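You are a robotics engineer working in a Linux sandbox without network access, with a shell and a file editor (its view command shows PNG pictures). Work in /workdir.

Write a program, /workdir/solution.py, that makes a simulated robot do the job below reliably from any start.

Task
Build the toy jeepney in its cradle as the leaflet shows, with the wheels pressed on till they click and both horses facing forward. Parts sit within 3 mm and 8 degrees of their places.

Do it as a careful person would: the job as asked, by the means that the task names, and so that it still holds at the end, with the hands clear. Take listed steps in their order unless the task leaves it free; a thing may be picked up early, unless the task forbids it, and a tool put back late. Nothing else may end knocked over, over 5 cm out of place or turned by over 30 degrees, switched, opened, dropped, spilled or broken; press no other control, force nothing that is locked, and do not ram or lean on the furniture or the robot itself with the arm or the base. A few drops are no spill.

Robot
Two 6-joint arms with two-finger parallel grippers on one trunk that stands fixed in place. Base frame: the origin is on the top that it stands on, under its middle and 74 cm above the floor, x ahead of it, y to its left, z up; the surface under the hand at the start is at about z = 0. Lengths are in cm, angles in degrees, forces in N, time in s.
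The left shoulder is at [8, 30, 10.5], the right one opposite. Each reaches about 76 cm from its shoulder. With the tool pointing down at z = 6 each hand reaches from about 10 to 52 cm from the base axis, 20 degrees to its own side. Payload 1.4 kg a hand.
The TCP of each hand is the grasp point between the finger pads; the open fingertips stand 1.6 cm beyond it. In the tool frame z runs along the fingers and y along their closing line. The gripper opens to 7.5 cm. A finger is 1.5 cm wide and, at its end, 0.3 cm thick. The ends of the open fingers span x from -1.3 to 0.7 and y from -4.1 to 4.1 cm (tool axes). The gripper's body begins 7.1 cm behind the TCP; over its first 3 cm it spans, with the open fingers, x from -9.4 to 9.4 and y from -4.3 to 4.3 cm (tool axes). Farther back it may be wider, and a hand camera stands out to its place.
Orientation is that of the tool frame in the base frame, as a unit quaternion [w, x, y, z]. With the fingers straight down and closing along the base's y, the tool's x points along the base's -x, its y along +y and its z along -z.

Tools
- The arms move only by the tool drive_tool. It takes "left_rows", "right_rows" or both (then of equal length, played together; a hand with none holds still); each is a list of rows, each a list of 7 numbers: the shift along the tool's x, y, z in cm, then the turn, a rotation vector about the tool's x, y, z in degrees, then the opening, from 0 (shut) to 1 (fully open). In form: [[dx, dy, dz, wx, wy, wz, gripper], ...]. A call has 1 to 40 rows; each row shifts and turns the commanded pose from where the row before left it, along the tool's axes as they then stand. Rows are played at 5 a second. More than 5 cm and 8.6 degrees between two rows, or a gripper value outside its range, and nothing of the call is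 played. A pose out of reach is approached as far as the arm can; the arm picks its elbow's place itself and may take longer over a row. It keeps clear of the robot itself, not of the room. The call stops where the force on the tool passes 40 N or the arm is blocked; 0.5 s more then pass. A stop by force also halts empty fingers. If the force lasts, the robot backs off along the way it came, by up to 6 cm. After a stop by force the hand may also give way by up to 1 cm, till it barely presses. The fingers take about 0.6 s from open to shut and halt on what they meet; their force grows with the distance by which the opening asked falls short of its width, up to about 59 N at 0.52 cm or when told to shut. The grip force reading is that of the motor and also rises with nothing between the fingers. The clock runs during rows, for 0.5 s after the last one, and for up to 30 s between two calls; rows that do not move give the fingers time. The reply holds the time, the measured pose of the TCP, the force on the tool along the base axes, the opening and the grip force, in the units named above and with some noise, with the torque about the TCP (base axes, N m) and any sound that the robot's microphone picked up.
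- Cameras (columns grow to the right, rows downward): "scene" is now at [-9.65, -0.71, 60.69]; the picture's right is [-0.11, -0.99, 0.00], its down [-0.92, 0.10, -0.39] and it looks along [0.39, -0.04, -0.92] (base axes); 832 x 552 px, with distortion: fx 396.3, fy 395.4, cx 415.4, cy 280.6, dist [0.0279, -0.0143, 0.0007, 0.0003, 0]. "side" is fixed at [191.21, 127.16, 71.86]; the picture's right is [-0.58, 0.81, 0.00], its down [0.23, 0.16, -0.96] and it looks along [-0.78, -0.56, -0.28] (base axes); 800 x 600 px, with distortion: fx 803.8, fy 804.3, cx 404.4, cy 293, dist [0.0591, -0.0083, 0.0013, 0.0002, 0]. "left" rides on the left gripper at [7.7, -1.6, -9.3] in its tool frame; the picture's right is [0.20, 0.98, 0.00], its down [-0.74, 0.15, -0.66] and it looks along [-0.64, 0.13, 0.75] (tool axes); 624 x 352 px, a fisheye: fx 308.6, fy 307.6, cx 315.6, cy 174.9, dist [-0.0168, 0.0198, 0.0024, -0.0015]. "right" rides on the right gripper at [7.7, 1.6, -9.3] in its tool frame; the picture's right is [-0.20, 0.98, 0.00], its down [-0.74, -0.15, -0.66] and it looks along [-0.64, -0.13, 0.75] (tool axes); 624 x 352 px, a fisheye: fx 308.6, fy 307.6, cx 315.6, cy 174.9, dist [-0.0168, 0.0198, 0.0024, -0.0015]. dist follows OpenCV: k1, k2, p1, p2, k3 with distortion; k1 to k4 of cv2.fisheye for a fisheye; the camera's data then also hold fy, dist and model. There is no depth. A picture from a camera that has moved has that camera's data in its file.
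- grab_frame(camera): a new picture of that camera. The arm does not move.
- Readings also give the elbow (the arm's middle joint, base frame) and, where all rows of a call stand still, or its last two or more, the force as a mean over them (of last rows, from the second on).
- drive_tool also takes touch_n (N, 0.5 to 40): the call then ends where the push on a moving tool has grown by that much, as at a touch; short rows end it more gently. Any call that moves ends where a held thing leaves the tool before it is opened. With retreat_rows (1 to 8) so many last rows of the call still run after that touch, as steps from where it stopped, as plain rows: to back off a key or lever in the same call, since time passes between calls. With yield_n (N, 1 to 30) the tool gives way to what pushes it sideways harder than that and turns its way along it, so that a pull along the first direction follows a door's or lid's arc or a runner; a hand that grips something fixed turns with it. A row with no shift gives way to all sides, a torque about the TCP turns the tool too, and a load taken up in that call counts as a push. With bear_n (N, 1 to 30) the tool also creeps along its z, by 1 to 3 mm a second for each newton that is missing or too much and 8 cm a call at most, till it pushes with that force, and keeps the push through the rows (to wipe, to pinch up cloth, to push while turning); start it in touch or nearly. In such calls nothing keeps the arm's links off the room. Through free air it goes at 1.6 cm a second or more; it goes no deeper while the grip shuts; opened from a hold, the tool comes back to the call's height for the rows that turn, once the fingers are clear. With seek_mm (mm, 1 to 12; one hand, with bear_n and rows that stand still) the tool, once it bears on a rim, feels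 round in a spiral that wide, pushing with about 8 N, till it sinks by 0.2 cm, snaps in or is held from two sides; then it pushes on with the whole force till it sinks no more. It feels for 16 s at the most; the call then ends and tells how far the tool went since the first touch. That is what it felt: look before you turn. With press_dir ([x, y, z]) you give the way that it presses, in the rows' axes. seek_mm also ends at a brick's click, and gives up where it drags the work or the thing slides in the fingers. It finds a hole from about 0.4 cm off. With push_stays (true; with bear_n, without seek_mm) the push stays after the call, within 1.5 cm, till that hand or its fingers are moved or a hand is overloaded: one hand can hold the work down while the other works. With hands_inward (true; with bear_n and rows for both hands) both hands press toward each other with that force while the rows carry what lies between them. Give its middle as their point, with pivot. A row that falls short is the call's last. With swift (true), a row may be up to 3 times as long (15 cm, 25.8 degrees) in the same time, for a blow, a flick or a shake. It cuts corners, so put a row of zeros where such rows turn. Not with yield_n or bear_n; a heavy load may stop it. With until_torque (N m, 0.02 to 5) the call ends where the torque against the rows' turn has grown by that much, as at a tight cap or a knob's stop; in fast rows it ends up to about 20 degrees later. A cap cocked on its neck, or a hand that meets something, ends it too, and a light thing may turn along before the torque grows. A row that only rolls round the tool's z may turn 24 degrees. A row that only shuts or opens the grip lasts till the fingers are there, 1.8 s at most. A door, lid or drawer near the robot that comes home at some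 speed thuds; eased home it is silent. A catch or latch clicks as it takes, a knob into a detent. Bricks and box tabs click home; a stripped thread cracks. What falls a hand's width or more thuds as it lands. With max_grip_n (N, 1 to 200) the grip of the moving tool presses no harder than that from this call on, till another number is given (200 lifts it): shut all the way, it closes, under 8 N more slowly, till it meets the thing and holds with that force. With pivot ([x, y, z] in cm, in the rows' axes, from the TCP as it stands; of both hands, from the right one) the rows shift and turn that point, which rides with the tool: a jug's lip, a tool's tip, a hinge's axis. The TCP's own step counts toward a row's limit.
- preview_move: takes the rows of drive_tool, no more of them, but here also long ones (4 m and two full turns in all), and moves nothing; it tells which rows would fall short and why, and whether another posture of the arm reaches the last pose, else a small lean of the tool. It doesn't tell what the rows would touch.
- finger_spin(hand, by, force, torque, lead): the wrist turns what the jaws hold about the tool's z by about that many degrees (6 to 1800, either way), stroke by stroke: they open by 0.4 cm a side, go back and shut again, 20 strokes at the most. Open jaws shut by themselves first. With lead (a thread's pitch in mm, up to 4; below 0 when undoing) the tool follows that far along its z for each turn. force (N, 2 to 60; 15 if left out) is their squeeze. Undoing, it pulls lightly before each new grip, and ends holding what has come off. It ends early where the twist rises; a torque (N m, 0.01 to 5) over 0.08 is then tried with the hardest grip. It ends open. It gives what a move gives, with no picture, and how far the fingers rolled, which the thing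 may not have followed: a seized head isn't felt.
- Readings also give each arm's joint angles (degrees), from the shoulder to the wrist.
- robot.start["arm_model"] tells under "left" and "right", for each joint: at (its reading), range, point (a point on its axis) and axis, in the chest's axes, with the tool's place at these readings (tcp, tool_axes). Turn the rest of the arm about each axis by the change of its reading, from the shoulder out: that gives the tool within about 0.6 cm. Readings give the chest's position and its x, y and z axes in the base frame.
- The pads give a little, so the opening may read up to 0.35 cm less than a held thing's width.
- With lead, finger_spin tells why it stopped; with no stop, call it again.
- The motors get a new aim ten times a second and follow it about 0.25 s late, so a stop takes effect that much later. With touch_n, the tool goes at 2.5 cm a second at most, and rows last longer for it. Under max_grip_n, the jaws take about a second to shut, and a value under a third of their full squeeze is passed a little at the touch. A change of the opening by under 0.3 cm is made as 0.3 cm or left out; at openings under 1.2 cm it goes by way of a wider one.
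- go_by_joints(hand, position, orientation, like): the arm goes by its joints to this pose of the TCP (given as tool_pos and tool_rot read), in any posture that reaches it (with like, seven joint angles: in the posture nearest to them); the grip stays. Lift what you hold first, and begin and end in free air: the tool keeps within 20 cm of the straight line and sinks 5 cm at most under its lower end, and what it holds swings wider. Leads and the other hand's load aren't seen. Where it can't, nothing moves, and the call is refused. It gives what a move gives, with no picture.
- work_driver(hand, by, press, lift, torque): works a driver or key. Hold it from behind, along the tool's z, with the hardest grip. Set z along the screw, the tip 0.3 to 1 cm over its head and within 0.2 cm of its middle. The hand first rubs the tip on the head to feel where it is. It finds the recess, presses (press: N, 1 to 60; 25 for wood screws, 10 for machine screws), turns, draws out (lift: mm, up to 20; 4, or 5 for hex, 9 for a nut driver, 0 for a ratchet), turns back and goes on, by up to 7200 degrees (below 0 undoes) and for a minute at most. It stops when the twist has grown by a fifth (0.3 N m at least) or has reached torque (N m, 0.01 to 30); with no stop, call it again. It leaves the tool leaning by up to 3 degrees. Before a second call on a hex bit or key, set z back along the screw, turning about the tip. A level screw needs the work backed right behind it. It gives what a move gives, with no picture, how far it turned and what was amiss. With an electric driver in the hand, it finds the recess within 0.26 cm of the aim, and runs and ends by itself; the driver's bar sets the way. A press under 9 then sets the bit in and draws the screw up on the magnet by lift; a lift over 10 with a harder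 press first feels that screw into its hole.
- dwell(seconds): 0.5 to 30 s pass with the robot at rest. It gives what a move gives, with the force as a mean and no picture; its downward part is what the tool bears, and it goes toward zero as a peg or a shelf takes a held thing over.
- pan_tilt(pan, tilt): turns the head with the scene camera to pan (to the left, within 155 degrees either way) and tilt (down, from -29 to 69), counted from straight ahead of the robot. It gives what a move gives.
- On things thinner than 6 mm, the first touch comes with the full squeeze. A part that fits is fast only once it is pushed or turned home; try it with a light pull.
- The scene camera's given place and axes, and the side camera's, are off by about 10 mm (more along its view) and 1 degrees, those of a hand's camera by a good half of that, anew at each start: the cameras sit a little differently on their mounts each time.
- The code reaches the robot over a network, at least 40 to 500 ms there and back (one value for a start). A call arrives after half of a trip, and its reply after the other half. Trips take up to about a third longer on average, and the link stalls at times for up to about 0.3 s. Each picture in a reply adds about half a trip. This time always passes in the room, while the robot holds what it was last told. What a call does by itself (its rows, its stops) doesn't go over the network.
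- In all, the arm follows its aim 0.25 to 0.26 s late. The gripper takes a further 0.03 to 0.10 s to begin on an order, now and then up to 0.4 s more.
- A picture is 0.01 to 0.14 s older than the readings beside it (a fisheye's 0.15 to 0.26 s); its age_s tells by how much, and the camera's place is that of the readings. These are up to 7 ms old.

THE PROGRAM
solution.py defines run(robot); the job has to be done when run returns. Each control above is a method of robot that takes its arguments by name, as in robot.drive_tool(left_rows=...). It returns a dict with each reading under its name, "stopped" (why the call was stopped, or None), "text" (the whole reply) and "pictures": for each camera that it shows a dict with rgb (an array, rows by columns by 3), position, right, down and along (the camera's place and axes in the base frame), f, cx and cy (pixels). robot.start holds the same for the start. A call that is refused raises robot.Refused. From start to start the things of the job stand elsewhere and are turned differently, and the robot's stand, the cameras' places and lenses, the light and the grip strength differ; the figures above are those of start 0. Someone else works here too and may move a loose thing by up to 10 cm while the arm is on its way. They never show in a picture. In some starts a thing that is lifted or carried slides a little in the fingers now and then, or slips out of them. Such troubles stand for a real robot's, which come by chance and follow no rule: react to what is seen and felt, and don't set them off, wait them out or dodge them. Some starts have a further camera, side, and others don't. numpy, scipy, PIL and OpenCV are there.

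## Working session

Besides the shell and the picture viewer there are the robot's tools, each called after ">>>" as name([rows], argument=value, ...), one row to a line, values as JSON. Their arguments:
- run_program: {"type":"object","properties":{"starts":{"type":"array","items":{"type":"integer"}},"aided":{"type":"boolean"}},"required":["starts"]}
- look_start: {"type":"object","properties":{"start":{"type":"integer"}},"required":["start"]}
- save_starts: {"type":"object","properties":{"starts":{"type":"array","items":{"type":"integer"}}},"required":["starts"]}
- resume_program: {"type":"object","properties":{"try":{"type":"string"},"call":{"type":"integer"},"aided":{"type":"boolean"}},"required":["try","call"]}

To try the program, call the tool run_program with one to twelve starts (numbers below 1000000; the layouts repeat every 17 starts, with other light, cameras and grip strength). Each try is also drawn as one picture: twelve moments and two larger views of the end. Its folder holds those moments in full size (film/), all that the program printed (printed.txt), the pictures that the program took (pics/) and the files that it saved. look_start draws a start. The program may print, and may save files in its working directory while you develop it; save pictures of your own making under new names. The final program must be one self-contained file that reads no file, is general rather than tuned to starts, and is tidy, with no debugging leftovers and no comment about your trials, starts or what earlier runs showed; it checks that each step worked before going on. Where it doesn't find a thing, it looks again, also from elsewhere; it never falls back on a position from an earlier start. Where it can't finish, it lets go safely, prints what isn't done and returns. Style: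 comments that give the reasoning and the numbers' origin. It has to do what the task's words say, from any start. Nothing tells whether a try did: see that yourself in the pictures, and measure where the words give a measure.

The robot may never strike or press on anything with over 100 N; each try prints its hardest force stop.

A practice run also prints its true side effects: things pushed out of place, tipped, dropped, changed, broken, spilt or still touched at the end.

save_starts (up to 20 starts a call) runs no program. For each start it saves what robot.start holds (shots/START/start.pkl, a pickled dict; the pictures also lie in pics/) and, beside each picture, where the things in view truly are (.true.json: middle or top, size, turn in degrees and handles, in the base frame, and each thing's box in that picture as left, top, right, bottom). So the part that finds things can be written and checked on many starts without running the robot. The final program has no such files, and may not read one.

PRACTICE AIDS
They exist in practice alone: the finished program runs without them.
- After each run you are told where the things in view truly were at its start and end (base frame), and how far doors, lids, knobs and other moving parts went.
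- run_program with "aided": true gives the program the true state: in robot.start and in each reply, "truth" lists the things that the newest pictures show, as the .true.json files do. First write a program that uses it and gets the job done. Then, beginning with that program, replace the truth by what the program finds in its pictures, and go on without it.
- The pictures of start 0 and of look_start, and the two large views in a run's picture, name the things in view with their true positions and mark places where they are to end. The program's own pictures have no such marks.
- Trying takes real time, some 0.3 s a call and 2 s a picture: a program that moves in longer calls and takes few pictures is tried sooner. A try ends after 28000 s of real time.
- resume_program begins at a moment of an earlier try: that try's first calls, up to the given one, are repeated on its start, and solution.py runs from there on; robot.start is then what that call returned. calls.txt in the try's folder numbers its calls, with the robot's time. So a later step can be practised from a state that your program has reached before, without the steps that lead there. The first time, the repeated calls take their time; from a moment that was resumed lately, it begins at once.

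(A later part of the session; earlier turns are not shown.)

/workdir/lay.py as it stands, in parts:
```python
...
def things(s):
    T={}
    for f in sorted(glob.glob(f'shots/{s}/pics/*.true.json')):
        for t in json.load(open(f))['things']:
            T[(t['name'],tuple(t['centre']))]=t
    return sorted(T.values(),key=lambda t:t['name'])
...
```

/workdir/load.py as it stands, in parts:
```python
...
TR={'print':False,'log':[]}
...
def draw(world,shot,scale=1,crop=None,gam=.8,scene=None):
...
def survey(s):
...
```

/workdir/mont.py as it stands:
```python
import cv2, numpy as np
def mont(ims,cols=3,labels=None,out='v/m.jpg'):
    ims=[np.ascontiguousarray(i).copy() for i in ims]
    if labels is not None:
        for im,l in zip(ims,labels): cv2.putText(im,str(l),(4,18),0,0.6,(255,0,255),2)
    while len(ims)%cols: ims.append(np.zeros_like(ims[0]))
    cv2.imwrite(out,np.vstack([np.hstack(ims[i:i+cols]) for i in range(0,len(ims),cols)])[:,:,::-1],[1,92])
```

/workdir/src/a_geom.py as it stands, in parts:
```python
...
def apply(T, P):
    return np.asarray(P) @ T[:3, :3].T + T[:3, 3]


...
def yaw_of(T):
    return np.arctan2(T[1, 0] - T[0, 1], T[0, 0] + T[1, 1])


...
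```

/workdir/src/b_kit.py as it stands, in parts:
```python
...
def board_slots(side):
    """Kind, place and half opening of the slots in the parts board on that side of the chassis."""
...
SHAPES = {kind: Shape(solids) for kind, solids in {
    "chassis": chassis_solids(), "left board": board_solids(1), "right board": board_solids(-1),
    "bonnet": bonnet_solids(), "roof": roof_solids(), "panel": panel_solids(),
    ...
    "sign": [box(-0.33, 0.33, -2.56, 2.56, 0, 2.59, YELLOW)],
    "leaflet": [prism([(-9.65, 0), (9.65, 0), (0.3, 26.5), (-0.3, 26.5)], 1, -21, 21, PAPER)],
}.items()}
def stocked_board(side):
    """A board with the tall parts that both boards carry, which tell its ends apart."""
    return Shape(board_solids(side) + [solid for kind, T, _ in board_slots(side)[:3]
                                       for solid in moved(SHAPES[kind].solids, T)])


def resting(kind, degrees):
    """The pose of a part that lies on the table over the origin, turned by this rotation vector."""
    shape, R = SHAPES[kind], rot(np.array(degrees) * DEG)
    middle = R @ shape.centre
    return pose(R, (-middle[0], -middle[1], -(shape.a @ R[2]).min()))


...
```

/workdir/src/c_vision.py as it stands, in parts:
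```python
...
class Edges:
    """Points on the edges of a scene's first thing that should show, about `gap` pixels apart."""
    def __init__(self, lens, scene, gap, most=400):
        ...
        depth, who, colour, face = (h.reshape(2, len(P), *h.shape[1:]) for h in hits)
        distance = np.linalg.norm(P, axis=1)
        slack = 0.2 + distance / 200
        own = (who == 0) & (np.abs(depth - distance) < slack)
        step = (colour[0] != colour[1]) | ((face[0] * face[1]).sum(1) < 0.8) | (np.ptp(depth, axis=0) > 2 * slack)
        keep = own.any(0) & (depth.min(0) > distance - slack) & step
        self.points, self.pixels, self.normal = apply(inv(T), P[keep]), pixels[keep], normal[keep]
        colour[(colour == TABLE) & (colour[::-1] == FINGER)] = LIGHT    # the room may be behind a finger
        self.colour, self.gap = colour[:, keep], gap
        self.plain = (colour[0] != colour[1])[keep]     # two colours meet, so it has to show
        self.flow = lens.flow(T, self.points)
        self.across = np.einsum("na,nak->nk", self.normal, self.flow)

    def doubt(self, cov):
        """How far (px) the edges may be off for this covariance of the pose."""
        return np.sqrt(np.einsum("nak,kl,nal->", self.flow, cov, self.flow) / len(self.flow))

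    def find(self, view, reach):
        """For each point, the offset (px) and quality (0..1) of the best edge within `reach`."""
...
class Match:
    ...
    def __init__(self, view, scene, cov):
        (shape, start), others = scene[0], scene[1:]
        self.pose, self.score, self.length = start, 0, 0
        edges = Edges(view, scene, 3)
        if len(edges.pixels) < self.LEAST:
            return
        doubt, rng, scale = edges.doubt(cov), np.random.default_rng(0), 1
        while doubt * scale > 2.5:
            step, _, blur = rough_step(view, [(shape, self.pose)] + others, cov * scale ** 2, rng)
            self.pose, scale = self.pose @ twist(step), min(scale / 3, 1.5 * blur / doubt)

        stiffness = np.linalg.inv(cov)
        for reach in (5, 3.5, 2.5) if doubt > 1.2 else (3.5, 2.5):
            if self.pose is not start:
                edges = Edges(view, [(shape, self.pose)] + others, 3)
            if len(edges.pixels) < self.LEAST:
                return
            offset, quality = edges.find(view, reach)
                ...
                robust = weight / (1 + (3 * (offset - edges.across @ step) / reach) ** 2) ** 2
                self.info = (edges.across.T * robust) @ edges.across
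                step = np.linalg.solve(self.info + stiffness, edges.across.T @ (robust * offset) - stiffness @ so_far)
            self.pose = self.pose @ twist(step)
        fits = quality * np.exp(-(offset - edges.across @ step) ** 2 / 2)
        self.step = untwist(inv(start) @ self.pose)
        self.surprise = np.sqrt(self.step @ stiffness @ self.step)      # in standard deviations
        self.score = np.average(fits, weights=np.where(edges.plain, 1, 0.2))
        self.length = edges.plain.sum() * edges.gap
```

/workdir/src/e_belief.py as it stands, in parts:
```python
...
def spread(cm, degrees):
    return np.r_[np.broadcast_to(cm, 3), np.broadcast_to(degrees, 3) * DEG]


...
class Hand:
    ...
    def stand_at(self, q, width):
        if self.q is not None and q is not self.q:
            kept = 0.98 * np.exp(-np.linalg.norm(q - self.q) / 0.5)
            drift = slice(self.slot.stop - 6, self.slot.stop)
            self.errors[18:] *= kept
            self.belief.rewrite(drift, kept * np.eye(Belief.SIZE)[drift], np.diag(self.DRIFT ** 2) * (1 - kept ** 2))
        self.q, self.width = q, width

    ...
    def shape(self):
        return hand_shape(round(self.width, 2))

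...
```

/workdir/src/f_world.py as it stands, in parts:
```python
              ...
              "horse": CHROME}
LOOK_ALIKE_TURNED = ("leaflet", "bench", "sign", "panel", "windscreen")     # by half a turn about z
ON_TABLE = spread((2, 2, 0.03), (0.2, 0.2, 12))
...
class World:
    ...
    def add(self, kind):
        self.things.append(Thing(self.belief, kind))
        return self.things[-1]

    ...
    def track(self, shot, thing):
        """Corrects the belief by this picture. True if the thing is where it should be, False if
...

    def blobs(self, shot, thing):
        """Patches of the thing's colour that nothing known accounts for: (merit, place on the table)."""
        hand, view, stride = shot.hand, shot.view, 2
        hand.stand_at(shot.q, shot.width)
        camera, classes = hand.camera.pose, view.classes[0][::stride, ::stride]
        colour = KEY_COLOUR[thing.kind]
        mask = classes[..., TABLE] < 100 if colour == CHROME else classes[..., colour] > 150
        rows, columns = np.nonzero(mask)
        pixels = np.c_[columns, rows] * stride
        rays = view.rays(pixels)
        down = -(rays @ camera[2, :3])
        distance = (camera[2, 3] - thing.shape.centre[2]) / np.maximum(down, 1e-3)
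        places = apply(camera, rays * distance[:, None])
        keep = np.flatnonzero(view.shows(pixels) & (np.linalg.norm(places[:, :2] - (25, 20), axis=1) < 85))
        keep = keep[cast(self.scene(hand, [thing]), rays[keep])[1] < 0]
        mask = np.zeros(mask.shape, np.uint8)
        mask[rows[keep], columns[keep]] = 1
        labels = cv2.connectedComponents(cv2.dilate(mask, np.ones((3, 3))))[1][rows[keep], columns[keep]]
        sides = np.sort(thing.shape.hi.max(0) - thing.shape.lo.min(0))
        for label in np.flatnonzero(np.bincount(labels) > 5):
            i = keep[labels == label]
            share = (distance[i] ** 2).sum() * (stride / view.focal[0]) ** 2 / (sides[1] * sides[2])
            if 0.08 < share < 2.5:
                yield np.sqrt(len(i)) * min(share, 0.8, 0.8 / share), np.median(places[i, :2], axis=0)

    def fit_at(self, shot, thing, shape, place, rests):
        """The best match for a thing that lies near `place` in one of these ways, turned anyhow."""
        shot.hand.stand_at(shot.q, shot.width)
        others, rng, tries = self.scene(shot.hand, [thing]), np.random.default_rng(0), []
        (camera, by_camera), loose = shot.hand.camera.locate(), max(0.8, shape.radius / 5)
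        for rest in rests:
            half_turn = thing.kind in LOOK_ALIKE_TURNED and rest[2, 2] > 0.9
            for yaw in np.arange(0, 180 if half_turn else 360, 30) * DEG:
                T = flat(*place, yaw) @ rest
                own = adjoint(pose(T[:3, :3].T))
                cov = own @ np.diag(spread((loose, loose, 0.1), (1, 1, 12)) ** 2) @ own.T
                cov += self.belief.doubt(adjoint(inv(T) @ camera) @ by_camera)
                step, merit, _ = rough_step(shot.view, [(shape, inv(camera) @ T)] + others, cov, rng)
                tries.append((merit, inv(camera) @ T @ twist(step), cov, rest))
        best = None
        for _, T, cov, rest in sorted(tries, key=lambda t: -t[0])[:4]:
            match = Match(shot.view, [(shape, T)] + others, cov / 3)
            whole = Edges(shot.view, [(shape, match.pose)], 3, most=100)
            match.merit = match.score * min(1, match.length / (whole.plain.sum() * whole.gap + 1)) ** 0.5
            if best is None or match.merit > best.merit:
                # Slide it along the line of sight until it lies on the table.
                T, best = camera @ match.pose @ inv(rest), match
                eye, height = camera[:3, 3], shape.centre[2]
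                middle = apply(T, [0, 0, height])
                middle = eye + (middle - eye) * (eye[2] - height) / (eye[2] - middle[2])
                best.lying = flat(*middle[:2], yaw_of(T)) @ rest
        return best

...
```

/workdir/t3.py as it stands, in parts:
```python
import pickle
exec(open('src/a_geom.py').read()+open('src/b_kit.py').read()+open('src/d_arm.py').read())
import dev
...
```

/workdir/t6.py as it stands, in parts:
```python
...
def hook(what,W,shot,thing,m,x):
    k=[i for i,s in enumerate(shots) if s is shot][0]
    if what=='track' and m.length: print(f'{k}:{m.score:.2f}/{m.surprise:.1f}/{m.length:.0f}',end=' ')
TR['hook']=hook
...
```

>>> run_program(starts=[1,2,3,4,7,8,9,11,12,14,15,16], aided=true)

```text
start 1: the program ran to its end; ended at 38 s after 31 calls; force stops 0; side effects: none; picture: runs/007_start1/film.png
truly, at the start (base frame, cm): side panel middle [18.8, 52.6, 3.9], turned 5.0 degrees; toy horse middle [32.2, 54.4, 2.6], turned 95.0 degrees; toy bench middle [13.6, 68.1, 1.1], turned -70.0 degrees; side panel middle [24.0, 11.0, 3.9], turned -3.0 degrees; toy horse middle [37.4, 9.6, 2.6], turned -93.0 degrees; toy bench middle [23.0, 74.3, 1.1], turned -66.0 degrees; windscreen middle [32.8, 46.7, 3.9], turned 5.0 degrees; toy bonnet middle [38.5, 79.7, 2.0], turned 34.0 degrees; toy roof middle [43.7, -4.7, 1.5], turned 92.0 degrees; route sign middle [36.9, 26.4, 1.3], turned 100.0 degrees; toy wheel middle [15.2, 44.2, 3.0], turned 5.0 degrees; toy wheel middle [23.7, 45.0, 3.0], turned 5.0 degrees; toy wheel middle [20.1, 19.2, 3.0], turned 177.0 degrees; toy wheel middle [28.6, 18.8, 3.0], turned 177.0 degrees; jeepney chassis middle [31.1, 35.0, 3.8], turned 0.0 degrees; jeepney leaflet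 middle [60.1, 36.3, 13.3], turned -92.0 degrees
truly, at the end (base frame, cm): side panel middle [18.8, 52.6, 3.9], turned 5.0 degrees; toy horse middle [32.2, 54.4, 2.6], turned 95.0 degrees; toy bench middle [13.6, 68.1, 1.1], turned -70.0 degrees; side panel middle [24.0, 11.0, 3.9], turned -3.0 degrees; toy horse middle [37.4, 9.6, 2.6], turned -93.0 degrees; toy bench middle [23.0, 74.3, 1.1], turned -66.0 degrees; windscreen middle [32.8, 46.7, 3.9], turned 5.0 degrees; toy bonnet middle [38.5, 79.7, 2.0], turned 34.0 degrees; toy roof middle [43.7, -4.7, 1.5], turned 92.0 degrees; route sign middle [36.9, 26.4, 1.3], turned 100.0 degrees; toy wheel middle [15.2, 44.2, 3.0], turned 5.0 degrees; toy wheel middle [23.7, 45.0, 3.0], turned 5.0 degrees; toy wheel middle [20.1, 19.2, 3.0], turned 177.0 degrees; toy wheel middle [28.6, 18.8, 3.0], turned 177.0 degrees; jeepney chassis middle [31.1, 35.0, 3.8], turned 0.0 degrees; parts board middle [23.1, 48.9, 0.8], turned -85.0 degrees

start 2: the program ran to its end; ended at 42 s after 31 calls; force stops 0; side effects: none; picture: runs/007_start2/film.png
truly, at the start (base frame, cm): side panel middle [54.2, 37.0, 3.9], turned -44.0 degrees; toy horse middle [64.5, 28.2, 2.6], turned 46.0 degrees; toy bench middle [56.9, 12.0, 1.1], turned 158.0 degrees; side panel middle [21.6, 2.3, 3.9], turned -43.0 degrees; toy horse middle [31.0, -7.4, 2.6], turned -133.0 degrees; toy bench middle [76.0, 17.6, 1.1], turned -127.0 degrees; windscreen middle [59.2, 22.6, 3.9], turned -44.0 degrees; toy bonnet middle [74.8, 37.4, 2.0], turned 136.0 degrees; toy roof middle [18.6, -16.8, 1.5], turned -79.0 degrees; route sign middle [45.2, 25.2, 1.3], turned 67.0 degrees; toy wheel middle [45.6, 34.1, 3.0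], turned -43.0 degrees; toy wheel middle [51.8, 28.3, 3.0], turned -43.0 degrees; toy wheel middle [23.9, 11.1, 3.0], turned 137.0 degrees; toy wheel middle [30.1, 5.3, 3.0], turned 137.0 degrees; jeepney chassis middle [43.2, 13.4, 3.8], turned -45.0 degrees; parts board middle [54.4, 31.3, 0.8], turned -134.0 degrees
truly, at the end (base frame, cm): side panel middle [54.2, 37.0, 3.9], turned -44.0 degrees; toy horse middle [64.5, 28.2, 2.6], turned 46.0 degrees; toy bench middle [56.9, 12.0, 1.1], turned 158.0 degrees; side panel middle [21.6, 2.3, 3.9], turned -43.0 degrees; toy horse middle [31.0, -7.4, 2.6], turned -133.0 degrees; toy bench middle [76.0, 17.6, 1.1], turned -127.0 degrees; windscreen middle [59.2, 22.6, 3.9], turned -44.0 degrees; toy bonnet middle [74.8, 37.4, 2.0], turned 136.0 degrees; toy roof middle [18.6, -16.8, 1.5], turned -79.0 degrees; route sign middle [45.2, 25.2, 1.3], turned 67.0 degrees; toy wheel middle [45.6, 34.1, 3.0], turned -43.0 degrees; toy wheel middle [51.8, 28.3, 3.0], turned -43.0 degrees; toy wheel middle [23.9, 11.1, 3.0], turned 137.0 degrees; toy wheel middle [30.1, 5.3, 3.0], turned 137.0 degrees; jeepney chassis middle [43.2, 13.4, 3.8], turned -45.0 degrees; parts board middle [54.4, 31.3, 0.8], turned -134.0 degrees

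start 3: the program ran to its end; ended at 36 s after 31 calls; force stops 0; side effects: none; picture: runs/007_start3/film.png
truly, at the start (base frame, cm): side panel middle [58.2, 33.5, 3.9], turned -55.0 degrees; toy horse middle [66.6, 22.9, 2.6], turned 35.0 degrees; toy bench middle [79.4, 28.9, 1.1], turned -64.0 degrees; side panel middle [24.1, 1.7, 3.9], turned -45.0 degrees; toy horse middle [33.2, -8.3, 2.6], turned -135.0 degrees; toy bench middle [79.2, 47.6, 1.1], turned 165.0 degrees; windscreen middle [60.3, 18.4, 3.9], turned -55.0 degrees; toy bonnet middle [42.8, 55.9, 2.0], turned -21.0 degrees; toy roof middle [26.3, -17.3, 1.5], turned 121.0 degrees; route sign middle [33.5, 28.8, 1.3], turned -151.0 degrees; toy wheel middle [49.2, 32.3, 3.0], turned -55.0 degrees; toy wheel middle [54.1, 25.4, 3.0], turned -55.0 degrees; toy wheel middle [26.8, 10.4, 3.0], turned 135.0 degrees; toy wheel middle [32.8, 4.4, 3.0], turned 135.0 degrees; jeepney chassis middle [46.7, 16.9, 3.8], turned -45.0 degrees; parts board middle [57.3, 27.9, 0.8], turned -145.0 degrees
truly, at the end (base frame, cm): side panel middle [58.2, 33.5, 3.9], turned -55.0 degrees; toy horse middle [66.6, 22.9, 2.6], turned 35.0 degrees; toy bench middle [79.4, 28.9, 1.1], turned -64.0 degrees; side panel middle [24.1, 1.7, 3.9], turned -45.0 degrees; toy horse middle [33.2, -8.3, 2.6], turned -135.0 degrees; toy bench middle [79.2, 47.6, 1.1], turned 165.0 degrees; windscreen middle [60.3, 18.4, 3.9], turned -55.0 degrees; toy bonnet middle [42.8, 55.9, 2.0], turned -21.0 degrees; toy roof middle [26.3, -17.3, 1.5], turned 121.0 degrees; route sign middle [33.5, 28.8, 1.3], turned -151.0 degrees; toy wheel middle [49.2, 32.3, 3.0], turned -55.0 degrees; toy wheel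 middle [54.1, 25.4, 3.0], turned -55.0 degrees; toy wheel middle [26.8, 10.4, 3.0], turned 135.0 degrees; toy wheel middle [32.8, 4.4, 3.0], turned 135.0 degrees; jeepney chassis middle [46.7, 16.9, 3.8], turned -45.0 degrees; parts board middle [57.3, 27.9, 0.8], turned -145.0 degrees

start 4: the program ran to its end; ended at 44 s after 31 calls; force stops 0; side effects: none; picture: runs/007_start4/film.png
truly, at the start (base frame, cm): side panel middle [55.0, 45.1, 3.9], turned -45.0 degrees; toy horse middle [65.0, 36.1, 2.6], turned 45.0 degrees; toy bench middle [54.7, 23.9, 1.1], turned 114.0 degrees; side panel middle [25.9, 4.1, 3.9], turned -27.0 degrees; toy horse middle [37.6, -2.7, 2.6], turned -117.0 degrees; toy bench middle [66.4, 46.4, 1.1], turned 149.0 degrees; windscreen middle [59.6, 30.6, 3.9], turned -45.0 degrees; toy bonnet middle [56.1, 61.3, 2.0], turned 63.0 degrees; toy roof middle [16.4, -8.4, 1.5], turned -51.0 degrees; route sign middle [41.9, 9.8, 1.8], turned -58.0 degrees; toy wheel middle [46.3, 42.5, 3.0], turned -45.0 degrees; toy wheel middle [52.3, 36.5, 3.0], turned -45.0 degrees; toy wheel middle [25.8, 13.2, 3.0], turned 153.0 degrees; toy wheel middle [33.3, 9.3, 3.0], turned 153.0 degrees; parts board middle [31.3, 5.8, 0.8], turned -117.0 degrees; jeepney leaflet middle [59.7, -2.1, 13.3], turned -133.0 degrees
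truly, at the end (base frame, cm): side panel middle [55.0, 45.1, 3.9], turned -45.0 degrees; toy horse middle [65.0, 36.1, 2.6], turned 45.0 degrees; toy bench middle [54.7, 23.9, 1.1], turned 114.0 degrees; side panel middle [25.9, 4.1, 3.9], turned -27.0 degrees; toy horse middle [37.6, -2.7, 2.6], turned -117.0 degrees; toy bench middle [66.4, 46.4, 1.1], turned 149.0 degrees; windscreen middle [59.6, 30.6, 3.9], turned -45.0 degrees; toy bonnet middle [56.1, 61.3, 2.0], turned 63.0 degrees; toy roof middle [16.4, -8.4, 1.5], turned -51.0 degrees; route sign middle [41.9, 9.8, 1.8], turned -58.0 degrees; toy wheel middle [46.3, 42.5, 3.0], turned -45.0 degrees; toy wheel middle [52.3, 36.5, 3.0], turned -45.0 degrees; toy wheel middle [25.8, 13.2, 3.0], turned 153.0 degrees; toy wheel middle [33.3, 9.3, 3.0], turned 153.0 degrees; jeepney chassis middle [43.2, 20.4, 3.8], turned -45.0 degrees; parts board middle [55.0, 39.5, 0.8], turned -135.0 degrees

start 7: the program ran to its end; ended at 35 s after 31 calls; force stops 0; side effects: none; picture: runs/007_start7/film.png
truly, at the start (base frame, cm): side panel middle [27.9, 53.2, 3.9], turned 5.0 degrees; toy horse middle [41.3, 55.0, 2.6], turned 95.0 degrees; toy bench middle [42.6, 38.1, 1.1], turned 162.0 degrees; side panel middle [22.6, -1.5, 3.9], turned 11.0 degrees; toy horse middle [36.0, 0.5, 2.6], turned -79.0 degrees; toy bench middle [52.6, 59.4, 1.1], turned 69.0 degrees; windscreen middle [41.9, 47.3, 3.9], turned 5.0 degrees; toy bonnet middle [9.0, 59.0, 2.0], turned -122.0 degrees; toy roof middle [43.2, -21.1, 1.5], turned 62.0 degrees; route sign middle [38.0, 15.6, 1.3], turned 64.0 degrees; toy wheel middle [24.3, 44.9, 3.0], turned 5.0 degrees; toy wheel middle [32.8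, 45.6, 3.0], turned 5.0 degrees; toy wheel middle [16.9, 5.5, 3.0], turned -169.0 degrees; toy wheel middle [25.2, 7.2, 3.0], turned -169.0 degrees; parts board middle [32.2, 49.5, 0.8], turned -85.0 degrees; parts board middle [25.8, 3.2, 0.8], turned -79.0 degrees
truly, at the end (base frame, cm): side panel middle [27.9, 53.2, 3.9], turned 5.0 degrees; toy horse middle [41.3, 55.0, 2.6], turned 95.0 degrees; toy bench middle [42.6, 38.1, 1.1], turned 162.0 degrees; side panel middle [22.6, -1.5, 3.9], turned 11.0 degrees; toy horse middle [36.0, 0.5, 2.6], turned -79.0 degrees; toy bench middle [52.6, 59.4, 1.1], turned 69.0 degrees; windscreen middle [41.9, 47.3, 3.9], turned 5.0 degrees; toy bonnet middle [9.0, 59.0, 2.0], turned -122.0 degrees; toy roof middle [43.2, -21.1, 1.5], turned 62.0 degrees; route sign middle [38.0, 15.6, 1.3], turned 64.0 degrees; toy wheel middle [24.3, 44.9, 3.0], turned 5.0 degrees; toy wheel middle [32.8, 45.6, 3.0], turned 5.0 degrees; toy wheel middle [16.9, 5.5, 3.0], turned -169.0 degrees; toy wheel middle [25.2, 7.2, 3.0], turned -169.0 degrees; jeepney chassis middle [36.1, 25.0, 3.8], turned 0.0 degrees; parts board middle [32.2, 49.5, 0.8], turned -85.0 degrees

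start 8: the program ran to its end; ended at 41 s after 31 calls; force stops 0; side effects: none; picture: runs/007_start8/film.png
truly, at the start (base frame, cm): side panel middle [58.0, 28.7, 3.9], turned -44.0 degrees; toy horse middle [68.3, 19.9, 2.6], turned 46.0 degrees; toy bench middle [68.1, 33.3, 1.1], turned 158.0 degrees; side panel middle [23.4, 2.5, 3.9], turned -56.0 degrees; toy horse middle [30.4, -9.0, 2.6], turned -146.0 degrees; toy bench middle [69.9, 48.1, 1.1], turned 2.0 degrees; windscreen middle [63.0, 14.3, 3.9], turned -44.0 degrees; toy bonnet middle [52.3, 53.6, 2.0], turned -52.0 degrees; toy roof middle [21.1, -23.9, 1.5], turned -36.0 degrees; route sign middle [14.3, -9.9, 1.3], turned -122.0 degrees; toy wheel middle [49.4, 25.9, 3.0], turned -43.0 degrees; toy wheel middle [55.5, 20.0, 3.0], turned -43.0 degrees; toy wheel middle [27.6, 10.6, 3.0], turned 124.0 degrees; toy wheel middle [32.4, 3.5, 3.0], turned 124.0 degrees; jeepney chassis middle [43.2, 13.4, 3.8], turned -45.0 degrees; parts board middle [58.1, 23.1, 0.8], turned -134.0 degrees
truly, at the end (base frame, cm): side panel middle [58.0, 28.7, 3.9], turned -44.0 degrees; toy horse middle [68.3, 19.9, 2.6], turned 46.0 degrees; toy bench middle [68.1, 33.3, 1.1], turned 158.0 degrees; side panel middle [23.4, 2.5, 3.9], turned -56.0 degrees; toy horse middle [30.4, -9.0, 2.6], turned -146.0 degrees; toy bench middle [69.9, 48.1, 1.1], turned 2.0 degrees; windscreen middle [63.0, 14.3, 3.9], turned -44.0 degrees; toy bonnet middle [52.3, 53.6, 2.0], turned -52.0 degrees; toy roof middle [21.1, -23.9, 1.5], turned -36.0 degrees; route sign middle [14.3, -9.9, 1.3], turned -122.0 degrees; toy wheel middle [49.4, 25.9, 3.0], turned -43.0 degrees; toy wheel middle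 [55.5, 20.0, 3.0], turned -43.0 degrees; toy wheel middle [27.6, 10.6, 3.0], turned 124.0 degrees; toy wheel middle [32.4, 3.5, 3.0], turned 124.0 degrees; jeepney chassis middle [43.2, 13.4, 3.8], turned -45.0 degrees; parts board middle [58.1, 23.1, 0.8], turned -134.0 degrees

start 9: the program ran to its end; ended at 46 s after 31 calls; force stops 0; side effects: none; picture: runs/007_start9/film.png
truly, at the start (base frame, cm): side panel middle [53.4, 43.2, 3.9], turned -45.0 degrees; toy horse middle [63.5, 34.2, 2.6], turned 45.0 degrees; toy bench middle [61.0, 49.3, 1.1], turned -24.0 degrees; side panel middle [25.4, 7.4, 3.9], turned -26.0 degrees; toy horse middle [37.2, 0.7, 2.6], turned -116.0 degrees; toy bench middle [54.1, 21.7, 1.1], turned -42.0 degrees; windscreen middle [58.1, 28.7, 3.9], turned -45.0 degrees; toy bonnet middle [76.1, 41.0, 2.0], turned 29.0 degrees; toy roof middle [20.1, -15.9, 1.5], turned 46.0 degrees; route sign middle [15.5, 1.8, 1.3], turned 7.0 degrees; toy wheel middle [44.7, 40.5, 3.0], turned -45.0 degrees; toy wheel middle [50.8, 34.6, 3.0], turned -45.0 degrees; toy wheel middle [25.1, 16.4, 3.0], turned 154.0 degrees; toy wheel middle [32.7, 12.7, 3.0], turned 154.0 degrees; parts board middle [30.8, 9.2, 0.8], turned -116.0 degrees; jeepney leaflet middle [63.1, -1.8, 13.3], turned -137.0 degrees
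truly, at the end (base frame, cm): side panel middle [53.4, 43.2, 3.9], turned -45.0 degrees; toy horse middle [63.5, 34.2, 2.6], turned 45.0 degrees; toy bench middle [61.0, 49.3, 1.1], turned -24.0 degrees; side panel middle [25.4, 7.4, 3.9], turned -26.0 degrees; toy horse middle [37.2, 0.7, 2.6], turned -116.0 degrees; toy bench middle [54.1, 21.7, 1.1], turned -42.0 degrees; windscreen middle [58.1, 28.7, 3.9], turned -45.0 degrees; toy bonnet middle [76.1, 41.0, 2.0], turned 29.0 degrees; toy roof middle [20.1, -15.9, 1.5], turned 46.0 degrees; route sign middle [15.5, 1.8, 1.3], turned 7.0 degrees; toy wheel middle [44.7, 40.5, 3.0], turned -45.0 degrees; toy wheel middle [50.8, 34.6, 3.0], turned -45.0 degrees; toy wheel middle [25.1, 16.4, 3.0], turned 154.0 degrees; toy wheel middle [32.7, 12.7, 3.0], turned 154.0 degrees; jeepney chassis middle [43.2, 20.4, 3.8], turned -45.0 degrees; parts board middle [53.4, 37.5, 0.8], turned -135.0 degrees

start 11: the program ran to its end; ended at 35 s after 31 calls; force stops 0; side effects: none; picture: runs/007_start11/film.png
truly, at the start (base frame, cm): side panel middle [52.7, 36.3, 3.9], turned -44.0 degrees; toy horse middle [63.0, 27.5, 2.6], turned 46.0 degrees; toy bench middle [62.9, 42.3, 1.1], turned -86.0 degrees; side panel middle [17.0, 8.8, 3.9], turned -61.0 degrees; toy horse middle [23.0, -3.3, 2.6], turned -151.0 degrees; toy bench middle [67.7, 56.8, 1.1], turned 67.0 degrees; windscreen middle [57.7, 21.9, 3.9], turned -44.0 degrees; toy bonnet middle [55.8, 63.9, 2.0], turned 151.0 degrees; toy roof middle [18.0, -18.6, 1.5], turned -102.0 degrees; route sign middle [36.5, -4.6, 1.3], turned 117.0 degrees; toy wheel middle [44.1, 33.4, 3.0], turned -44.0 degrees; toy wheel middle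 [50.3, 27.6, 3.0], turned -44.0 degrees; toy wheel middle [21.9, 16.4, 3.0], turned 119.0 degrees; toy wheel middle [26.1, 9.0, 3.0], turned 119.0 degrees; jeepney leaflet middle [59.4, -4.1, 13.3], turned -134.0 degrees; parts board middle [22.5, 7.3, 0.8], turned -151.0 degrees
truly, at the end (base frame, cm): side panel middle [52.7, 36.3, 3.9], turned -44.0 degrees; toy horse middle [63.0, 27.5, 2.6], turned 46.0 degrees; toy bench middle [62.9, 42.3, 1.1], turned -86.0 degrees; side panel middle [17.0, 8.8, 3.9], turned -61.0 degrees; toy horse middle [23.0, -3.3, 2.6], turned -151.0 degrees; toy bench middle [67.7, 56.8, 1.1], turned 67.0 degrees; windscreen middle [57.7, 21.9, 3.9], turned -44.0 degrees; toy bonnet middle [55.8, 63.9, 2.0], turned 151.0 degrees; toy roof middle [18.0, -18.6, 1.5], turned -102.0 degrees; route sign middle [36.5, -4.6, 1.3], turned 117.0 degrees; toy wheel middle [44.1, 33.4, 3.0], turned -44.0 degrees; toy wheel middle [50.3, 27.6, 3.0], turned -44.0 degrees; toy wheel middle [21.9, 16.4, 3.0], turned 119.0 degrees; toy wheel middle [26.1, 9.0, 3.0], turned 119.0 degrees; jeepney chassis middle [39.7, 16.9, 3.8], turned -45.0 degrees; parts board middle [52.9, 30.6, 0.8], turned -134.0 degrees

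start 12: the program ran to its end; ended at 45 s after 31 calls; force stops 0; side effects: none; picture: runs/007_start12/film.png
truly, at the start (base frame, cm): side panel middle [21.9, 52.7, 3.9], turned -3.0 degrees; toy horse middle [35.4, 52.7, 2.6], turned 87.0 degrees; toy bench middle [10.0, 68.9, 1.1], turned 137.0 degrees; side panel middle [24.7, 12.5, 3.9], turned 6.0 degrees; toy horse middle [38.2, 13.1, 2.6], turned -84.0 degrees; toy bench middle [21.3, 75.6, 1.1], turned -10.0 degrees; windscreen middle [35.0, 45.1, 3.9], turned -3.0 degrees; toy bonnet middle [28.2, 63.8, 2.0], turned -171.0 degrees; toy roof middle [15.3, -2.9, 1.5], turned 134.0 degrees; route sign middle [29.8, 4.7, 1.3], turned 129.0 degrees; toy wheel middle [17.2, 45.0, 3.0], turned -3.0 degrees; toy wheel middle [25.7, 44.5, 3.0], turned -3.0 degrees; toy wheel middle [19.7, 20.0, 3.0], turned -175.0 degrees; toy wheel middle [28.1, 20.9, 3.0], turned -175.0 degrees; jeepney leaflet middle [53.3, 30.2, 13.3], turned -89.0 degrees; jeepney chassis middle [26.1, 35.0, 3.8], turned 0.0 degrees
truly, at the end (base frame, cm): side panel middle [21.9, 52.7, 3.9], turned -3.0 degrees; toy horse middle [35.4, 52.7, 2.6], turned 87.0 degrees; toy bench middle [10.0, 68.9, 1.1], turned 137.0 degrees; side panel middle [24.7, 12.5, 3.9], turned 6.0 degrees; toy horse middle [38.2, 13.1, 2.6], turned -84.0 degrees; toy bench middle [21.3, 75.6, 1.1], turned -10.0 degrees; windscreen middle [35.0, 45.1, 3.9], turned -3.0 degrees; toy bonnet middle [28.2, 63.8, 2.0], turned -171.0 degrees; toy roof middle [15.3, -2.9, 1.5], turned 134.0 degrees; route sign middle [29.8, 4.7, 1.3], turned 129.0 degrees; toy wheel middle [17.2, 45.0, 3.0], turned -3.0 degrees; toy wheel middle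 [25.7, 44.5, 3.0], turned -3.0 degrees; toy wheel middle [19.7, 20.0, 3.0], turned -175.0 degrees; toy wheel middle [28.1, 20.9, 3.0], turned -175.0 degrees; jeepney chassis middle [26.1, 35.0, 3.8], turned 0.0 degrees; jeepney leaflet middle [53.3, 30.2, 13.3], turned -89.0 degrees

start 14: the program ran to its end; ended at 46 s after 31 calls; force stops 0; side effects: none; picture: runs/007_start14/film.png
truly, at the start (base frame, cm): side panel middle [45.5, 20.0, 3.9], turned -42.0 degrees; toy horse middle [56.0, 11.5, 2.6], turned 48.0 degrees; toy bench middle [42.0, 34.7, 1.1], turned 108.0 degrees; side panel middle [12.4, -13.2, 3.9], turned -51.0 degrees; toy horse middle [20.3, -24.2, 2.6], turned -141.0 degrees; toy bench middle [74.8, 18.1, 1.1], turned 46.0 degrees; windscreen middle [50.8, 5.8, 3.9], turned -42.0 degrees; toy bonnet middle [55.2, 37.7, 2.0], turned -130.0 degrees; toy roof middle [-9.0, -22.3, 1.5], turned -127.0 degrees; route sign middle [5.2, 8.2, 1.3], turned 6.0 degrees; toy wheel middle [36.9, 16.9, 3.0], turned -42.0 degrees; toy wheel middle [43.3, 11.2, 3.0], turned -42.0 degrees; toy wheel middle [16.0, -4.9, 3.0], turned 129.0 degrees; toy wheel middle [21.3, -11.5, 3.0], turned 129.0 degrees; parts board middle [45.8, 14.3, 0.8], turned -132.0 degrees; jeepney chassis middle [29.1, -0.8, 3.8], turned -45.0 degrees
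truly, at the end (base frame, cm): side panel middle [45.5, 20.0, 3.9], turned -42.0 degrees; toy horse middle [56.0, 11.5, 2.6], turned 48.0 degrees; toy bench middle [42.0, 34.7, 1.1], turned 108.0 degrees; side panel middle [12.4, -13.2, 3.9], turned -51.0 degrees; toy horse middle [20.3, -24.2, 2.6], turned -141.0 degrees; toy bench middle [74.8, 18.1, 1.1], turned 46.0 degrees; windscreen middle [50.8, 5.8, 3.9], turned -42.0 degrees; toy bonnet middle [55.2, 37.7, 2.0], turned -130.0 degrees; toy roof middle [-9.0, -22.3, 1.5], turned -127.0 degrees; route sign middle [5.2, 8.2, 1.3], turned 6.0 degrees; toy wheel middle [36.9, 16.9, 3.0], turned -42.0 degrees; toy wheel middle [43.3, 11.2, 3.0], turned -42.0 degrees; toy wheel middle [16.0, -4.9, 3.0], turned 129.0 degrees; toy wheel middle [21.3, -11.5, 3.0], turned 129.0 degrees; parts board middle [18.0, -13.8, 0.8], turned -141.0 degrees; parts board middle [45.8, 14.3, 0.8], turned -132.0 degrees

start 15: the program ran to its end; ended at 37 s after 31 calls; force stops 0; side effects: none; picture: runs/007_start15/film.png
truly, at the start (base frame, cm): side panel middle [51.2, 40.7, 3.9], turned -41.0 degrees; toy horse middle [61.8, 32.3, 2.6], turned 49.0 degrees; toy bench middle [68.4, 41.9, 1.1], turned -179.0 degrees; side panel middle [17.0, 4.5, 3.9], turned -42.0 degrees; toy horse middle [26.5, -5.0, 2.6], turned -132.0 degrees; toy bench middle [28.9, 49.7, 1.1], turned -66.0 degrees; windscreen middle [56.7, 26.5, 3.9], turned -41.0 degrees; toy bonnet middle [56.5, 60.9, 2.0], turned -76.0 degrees; toy roof middle [14.6, -13.3, 1.5], turned 145.0 degrees; route sign middle [21.6, 33.3, 1.3], turned 145.0 degrees; toy wheel middle [42.7, 37.5, 3.0], turned -41.0 degrees; toy wheel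 middle [49.1, 31.9, 3.0], turned -41.0 degrees; toy wheel middle [19.1, 13.4, 3.0], turned 138.0 degrees; toy wheel middle [25.4, 7.7, 3.0], turned 138.0 degrees; jeepney leaflet middle [55.3, 0.7, 13.3], turned -140.0 degrees; parts board middle [22.6, 4.8, 0.8], turned -132.0 degrees
truly, at the end (base frame, cm): side panel middle [51.2, 40.7, 3.9], turned -41.0 degrees; toy horse middle [61.8, 32.3, 2.6], turned 49.0 degrees; toy bench middle [68.4, 41.9, 1.1], turned -179.0 degrees; side panel middle [17.0, 4.5, 3.9], turned -42.0 degrees; toy horse middle [26.5, -5.0, 2.6], turned -132.0 degrees; toy bench middle [28.9, 49.7, 1.1], turned -66.0 degrees; windscreen middle [56.7, 26.5, 3.9], turned -41.0 degrees; toy bonnet middle [56.5, 60.9, 2.0], turned -76.0 degrees; toy roof middle [14.6, -13.3, 1.5], turned 145.0 degrees; route sign middle [21.6, 33.3, 1.3], turned 145.0 degrees; toy wheel middle [42.7, 37.5, 3.0], turned -41.0 degrees; toy wheel middle [49.1, 31.9, 3.0], turned -41.0 degrees; toy wheel middle [19.1, 13.4, 3.0], turned 138.0 degrees; toy wheel middle [25.4, 7.7, 3.0], turned 138.0 degrees; jeepney chassis middle [36.1, 20.4, 3.8], turned -45.0 degrees; parts board middle [51.5, 35.0, 0.8], turned -131.0 degrees

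start 16: the program ran to its end; ended at 36 s after 31 calls; force stops 0; side effects: none; picture: runs/007_start16/film.png
truly, at the start (base frame, cm): side panel middle [56.3, 33.2, 3.9], turned -50.0 degrees; toy horse middle [65.5, 23.3, 2.6], turned 40.0 degrees; toy bench middle [61.4, 42.3, 1.1], turned 113.0 degrees; side panel middle [14.6, 5.5, 3.9], turned -29.0 degrees; toy horse middle [26.1, -1.7, 2.6], turned -119.0 degrees; toy bench middle [80.7, 30.8, 1.1], turned 3.0 degrees; windscreen middle [59.7, 18.3, 3.9], turned -50.0 degrees; toy bonnet middle [68.6, 51.9, 2.0], turned 37.0 degrees; toy roof middle [24.4, -22.9, 1.5], turned 77.0 degrees; route sign middle [60.6, 8.7, 1.3], turned -35.0 degrees; toy wheel middle [47.4, 31.3, 3.0], turned -50.0 degrees; toy wheel middle [52.9, 24.8, 3.0], turned -50.0 degrees; toy wheel middle [14.8, 14.6, 3.0], turned 151.0 degrees; toy wheel middle [22.2, 10.5, 3.0], turned 151.0 degrees; jeepney chassis middle [43.2, 13.4, 3.8], turned -45.0 degrees; parts board middle [55.8, 27.5, 0.8], turned -140.0 degrees
truly, at the end (base frame, cm): side panel middle [56.3, 33.2, 3.9], turned -50.0 degrees; toy horse middle [65.5, 23.3, 2.6], turned 40.0 degrees; toy bench middle [61.4, 42.3, 1.1], turned 113.0 degrees; side panel middle [14.6, 5.5, 3.9], turned -29.0 degrees; toy horse middle [26.1, -1.7, 2.6], turned -119.0 degrees; toy bench middle [80.7, 30.8, 1.1], turned 3.0 degrees; windscreen middle [59.7, 18.3, 3.9], turned -50.0 degrees; toy bonnet middle [68.6, 51.9, 2.0], turned 37.0 degrees; toy roof middle [24.4, -22.9, 1.5], turned 77.0 degrees; route sign middle [60.6, 8.7, 1.3], turned -35.0 degrees; toy wheel middle [47.4, 31.3, 3.0], turned -50.0 degrees; toy wheel middle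 [52.9, 24.8, 3.0], turned -50.0 degrees; toy wheel middle [14.8, 14.6, 3.0], turned 151.0 degrees; toy wheel middle [22.2, 10.5, 3.0], turned 151.0 degrees; jeepney chassis middle [43.2, 13.4, 3.8], turned -45.0 degrees; parts board middle [55.8, 27.5, 0.8], turned -140.0 degrees
```

```bash
cd /workdir && python - <<'E'
s=open('src/b_kit.py').read()
s=s.replace("(0.3, 26.5), (-0.3, 26.5)]","(5.6, 26.5), (5.3, 26.5)]")
open('src/b_kit.py','w').write(s)
s=open('src/c_vision.py').read()
s=s.replace('''        doubt, rng, scale = edges.doubt(cov), np.random.default_rng(0), 1
''','''        doubt, rng, scale = edges.doubt(cov), np.random.default_rng(0), 1
        if edges.length < 25 + 5 * doubt:       # a scrap of a thing fits in too many places
            return
''').replace("self.length = edges.plain.sum() * edges.gap","self.length = edges.length").replace('''        self.colour, self.gap = colour[:, keep], gap
''','''        self.colour = colour[:, keep]
''').replace('''so it has to show
''','''so it has to show
        self.length = self.plain.sum() * gap
''')
open('src/c_vision.py','w').write(s)
s=open('src/f_world.py').read()
s=s.replace('("leaflet", "bench", "sign"','("bench", "sign"').replace("(whole.plain.sum() * whole.gap + 1)","(whole.length + 1)")
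s=s.replace('''    def blobs(self''','''    def track_in(self, shots, thing):
        """Tracks a thing through several pictures, the clearest first; counts those that show it."""
        def clearness(shot):
            shot.hand.stand_at(shot.q, shot.width)
            scene = [(thing.shape, inv(shot.hand.camera.pose) @ thing.pose)] + self.scene(shot.hand, [thing])
            return Edges(shot.view, scene, 3, most=60).length
        return sum(bool(self.track(shot, thing)) for shot in sorted(shots, key=clearness, reverse=True)[:4])

    def blobs(self''')
open('src/f_world.py','w').write(s)
E
cat > t5.py <<'E'
from load import *
V=len(sys.argv)==2
for s in map(int,sys.argv[1:]):
    W,shots,tr=survey(s); shots=shots[:9]
    def hook(what,W,shot,thing,m,x):
        k=[i for i,s in enumerate(shots) if s is shot][0]
        if what=='track' and m.length: print(f'{k}:{m.score:.2f}/{m.surprise:.1f}/{m.length:.0f}',end=' ')
        if what=='fit': print(f'[{k} {m.lying[0,3]:.0f},{m.lying[1,3]:.0f},{yaw_of(m.lying)/DEG:.0f} {m.merit:.2f}]',end=' ')
    if V: TR['hook']=hook
    t0=time.time(); out=[]
    for k in (3,4,2,5): W.track(shots[k],shots[k].hand)
    for kind in ('chassis','left board','right board','leaflet','roof','bonnet','bench','bench','sign'):
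        th=W.add(kind); t=time.time(); shape=where=None
        if V: print('\n'+kind,end=' ')
        if 'board' in kind:
            side=1 if 'left' in kind else -1; shape=stocked_board(side); where=lambda p:side*apply(inv(W.things[0].pose),[*p,0])[1]>0
        rests=[resting(kind,(0,0,0))]+[resting(kind,(0,90,0))]*(kind=='sign')
        if W.find(th,shots,rests,shape,where):
            if 'board' in kind:
                for k,T,_ in board_slots(side)[:5 if side>0 else 4]: W.add(k).put(th,T,spread(.08,2))
            th.n=W.track_in(shots,th)
    for th in W.things:
        if th.holder is not None: continue
        if not th.known: out.append(th.kind+' MISSING'); continue
        k=th.kind.split()[-1]; c=[t for (kk,_),t in tr.items() if kk==k]
        if not c: out.append(f'{k[:4]} ?'); continue
        p=apply(th.pose,th.shape.centre); t=min(c,key=lambda t:np.linalg.norm(p-t['centre'])); m=180 if k in LOOK_ALIKE_TURNED else 360
        e=(yaw_of(th.pose)/DEG-t['yaw']-90*(k in('board','leaflet'))+m/2)%m-m/2; d=np.linalg.norm(p-t['centre'])
        out.append(f"{k[:4]}{th.n} {d:.1f}/{e:.0f}"+' BAD'*int(d>3 or abs(e)>10))
    print('\n'*V,s,round(time.time()-t0),' | '.join(out),flush=True)
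if V: mont([draw(W,sh) for sh in shots],3)
E
export OMP_NUM_THREADS=1 OPENBLAS_NUM_THREADS=1; (python t5.py 0 1 2 3 4 5 6 7 > o1.txt 2>&1 &  python t5.py 8 9 11 12 13 14 15 16 > o2.txt 2>&1; wait); cat o1.txt o2.txt
```

```text
 0 13 chas4 1.2/0 | boar4 0.8/1 | boar4 0.5/1 | leaf3 0.6/0 | roof MISSING | bonn3 1.1/0 | benc4 0.9/0 | benc3 0.8/1 | sign0 0.8/-1
 1 11 chas4 1.7/-1 | boar4 1.1/-2 | boar4 2.0/-1 | leaf4 1.4/-1 | roof3 2.4/-1 | bonn2 0.3/-2 | benc3 0.4/-2 | benc3 0.7/-2 | sign0 1.7/-3
 2 13 chas4 1.1/0 | boar4 0.5/1 | boar4 0.4/1 | leaf4 0.2/-1 | roof4 0.4/-0 | bonn3 0.2/1 | benc2 0.4/1 | benc3 0.5/-1 | sign0 0.4/0
 3 19 chas4 1.4/-0 | boar4 0.9/-1 | boar4 1.2/-1 | leaflet MISSING | roof1 1.5/-1 | bonn4 0.6/-1 | benc3 0.8/-0 | benc3 0.8/-1 | sign0 1.3/1
 4 14 chas4 1.0/-0 | boar4 0.3/-0 | boar4 0.4/-0 | leaf ? | roof2 0.4/0 | bonn2 0.3/-0 | benc2 0.3/-0 | benc2 0.3/-0 | sign0 0.6/5
 5 13 chas4 1.0/0 | boar4 0.5/0 | boar4 0.3/0 | leaf ? | roof4 0.3/-0 | bonn3 0.2/1 | benc3 0.4/1 | benc3 0.4/-0 | sign MISSING
 6 15 chas3 1.4/-0 | boar4 1.0/-0 | boar4 1.1/-0 | leaf4 0.9/-0 | roof3 1.3/-0 | bonn4 0.9/-0 | benc3 0.7/-0 | benc3 1.0/-1 | sign0 1.1/-0
 7 20 chas4 2.1/-1 | boar4 1.7/-1 | boar4 2.0/0 | leaf ? | roof0 1.9/-0 | bonnet MISSING | benc4 1.5/-0 | benc3 1.8/-0 | sign0 2.0/-1
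 8 14 chas4 1.4/1 | boar3 8.6/-88 BAD | boar4 1.0/2 | leaf3 1.8/2 | roof3 1.3/2 | bonn3 1.4/2 | benc3 1.6/2 | benc3 1.7/2 | sign0 0.9/2
 9 13 chas4 1.1/-0 | boar4 0.3/0 | boar4 0.6/-1 | leaf ? | roof3 0.8/-0 | bonn2 0.4/-0 | benc3 0.4/0 | benc3 0.2/-0 | sign0 0.6/-0
 11 17 chas2 1.9/-0 | boar4 0.8/0 | boar4 0.6/0 | leaf3 0.4/-1 | roof1 0.7/0 | bonn3 0.1/0 | benc3 0.6/-1 | benc3 0.3/-1 | sign0 0.6/-1
 12 14 chas4 1.0/-0 | boar4 0.3/0 | boar4 0.3/-0 | leaf4 0.6/-0 | roof4 0.3/0 | bonn4 0.5/0 | benc2 0.4/0 | benc3 0.4/-0 | sign0 0.2/1
 13 16 chas3 1.2/1 | boar4 0.9/0 | boar3 0.6/0 | leaf ? | roof2 0.5/1 | bonn3 1.0/0 | benc3 0.9/1 | benc3 0.8/1 | sign0 0.6/-86 BAD
 14 13 chas4 1.2/0 | boar4 0.8/0 | boar4 0.6/0 | leaf4 0.4/0 | roof MISSING | bonn3 0.6/-1 | benc4 0.6/0 | benc2 0.6/-0 | sign0 0.7/-1
 15 19 chas4 1.0/0 | boar4 0.6/-0 | boar4 0.4/-0 | leaflet MISSING | roof3 0.4/0 | bonn3 0.7/-1 | benc2 0.5/0 | benc2 0.2/-0 | sign0 0.1/-1
 16 16 chas4 1.3/-0 | boar3 1.1/0 | boar4 0.9/0 | leaf3 0.5/-0 | roof2 0.9/-0 | bonn3 0.7/0 | benc3 0.6/0 | benc3 0.8/1 | sign0 1.0/2
```

```bash
cd /workdir && export OMP_NUM_THREADS=1 OPENBLAS_NUM_THREADS=1; python t5.py 3 | grep -E "^leaflet"; cp v/m.jpg v/a.jpg; python t5.py 15 | grep -E "^leaflet"; cp v/m.jpg v/b.jpg; python t5.py 7 | grep -E "^(bonnet|roof)"; cp v/m.jpg v/c.jpg; python t5.py 8 | grep -E "^left";  python -c "
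import cv2,numpy as np
a,b,c,d=[cv2.imread('v/%s.jpg'%x) for x in 'abcm']
cv2.imwrite('v/m.jpg',np.vstack([np.hstack([a[352:704,1248:],a[704:,:1248]]),np.hstack([b[352:704,1248:],b[704:,:1248]]),c[:352],d[352:704]]))"
```

```text
leaflet [1 -11,75,125 0.03] [0 -15,70,127 0.04] [2 0,78,81 0.02] [6 60,-10,-47 0.24] [7 71,-17,135 0.18] [8 -21,23,-43 0.00] 
leaflet [0 -13,66,-58 0.03] [1 -18,77,103 0.02] [2 6,66,136 0.10] 
roof [7 41,-21,63 0.28] [8 41,-22,62 0.31] [6 41,-21,62 0.16] 7:0.28/0.7/966 8:0.30/0.7/660 6:0.21/0.2/462 
bonnet [1 8,59,-123 0.26] [0 8,59,-123 0.29] 
left board [5 58,23,-43 0.37] [3 58,23,-44 0.35] [4 58,23,-44 0.36] [4 58,23,-44 0.36] [0 51,25,-132 0.47] 5:0.18/0.7/315 4:0.30/1.3/177 3:0.31/0.5/183 0:0.53/1.0/87 
```

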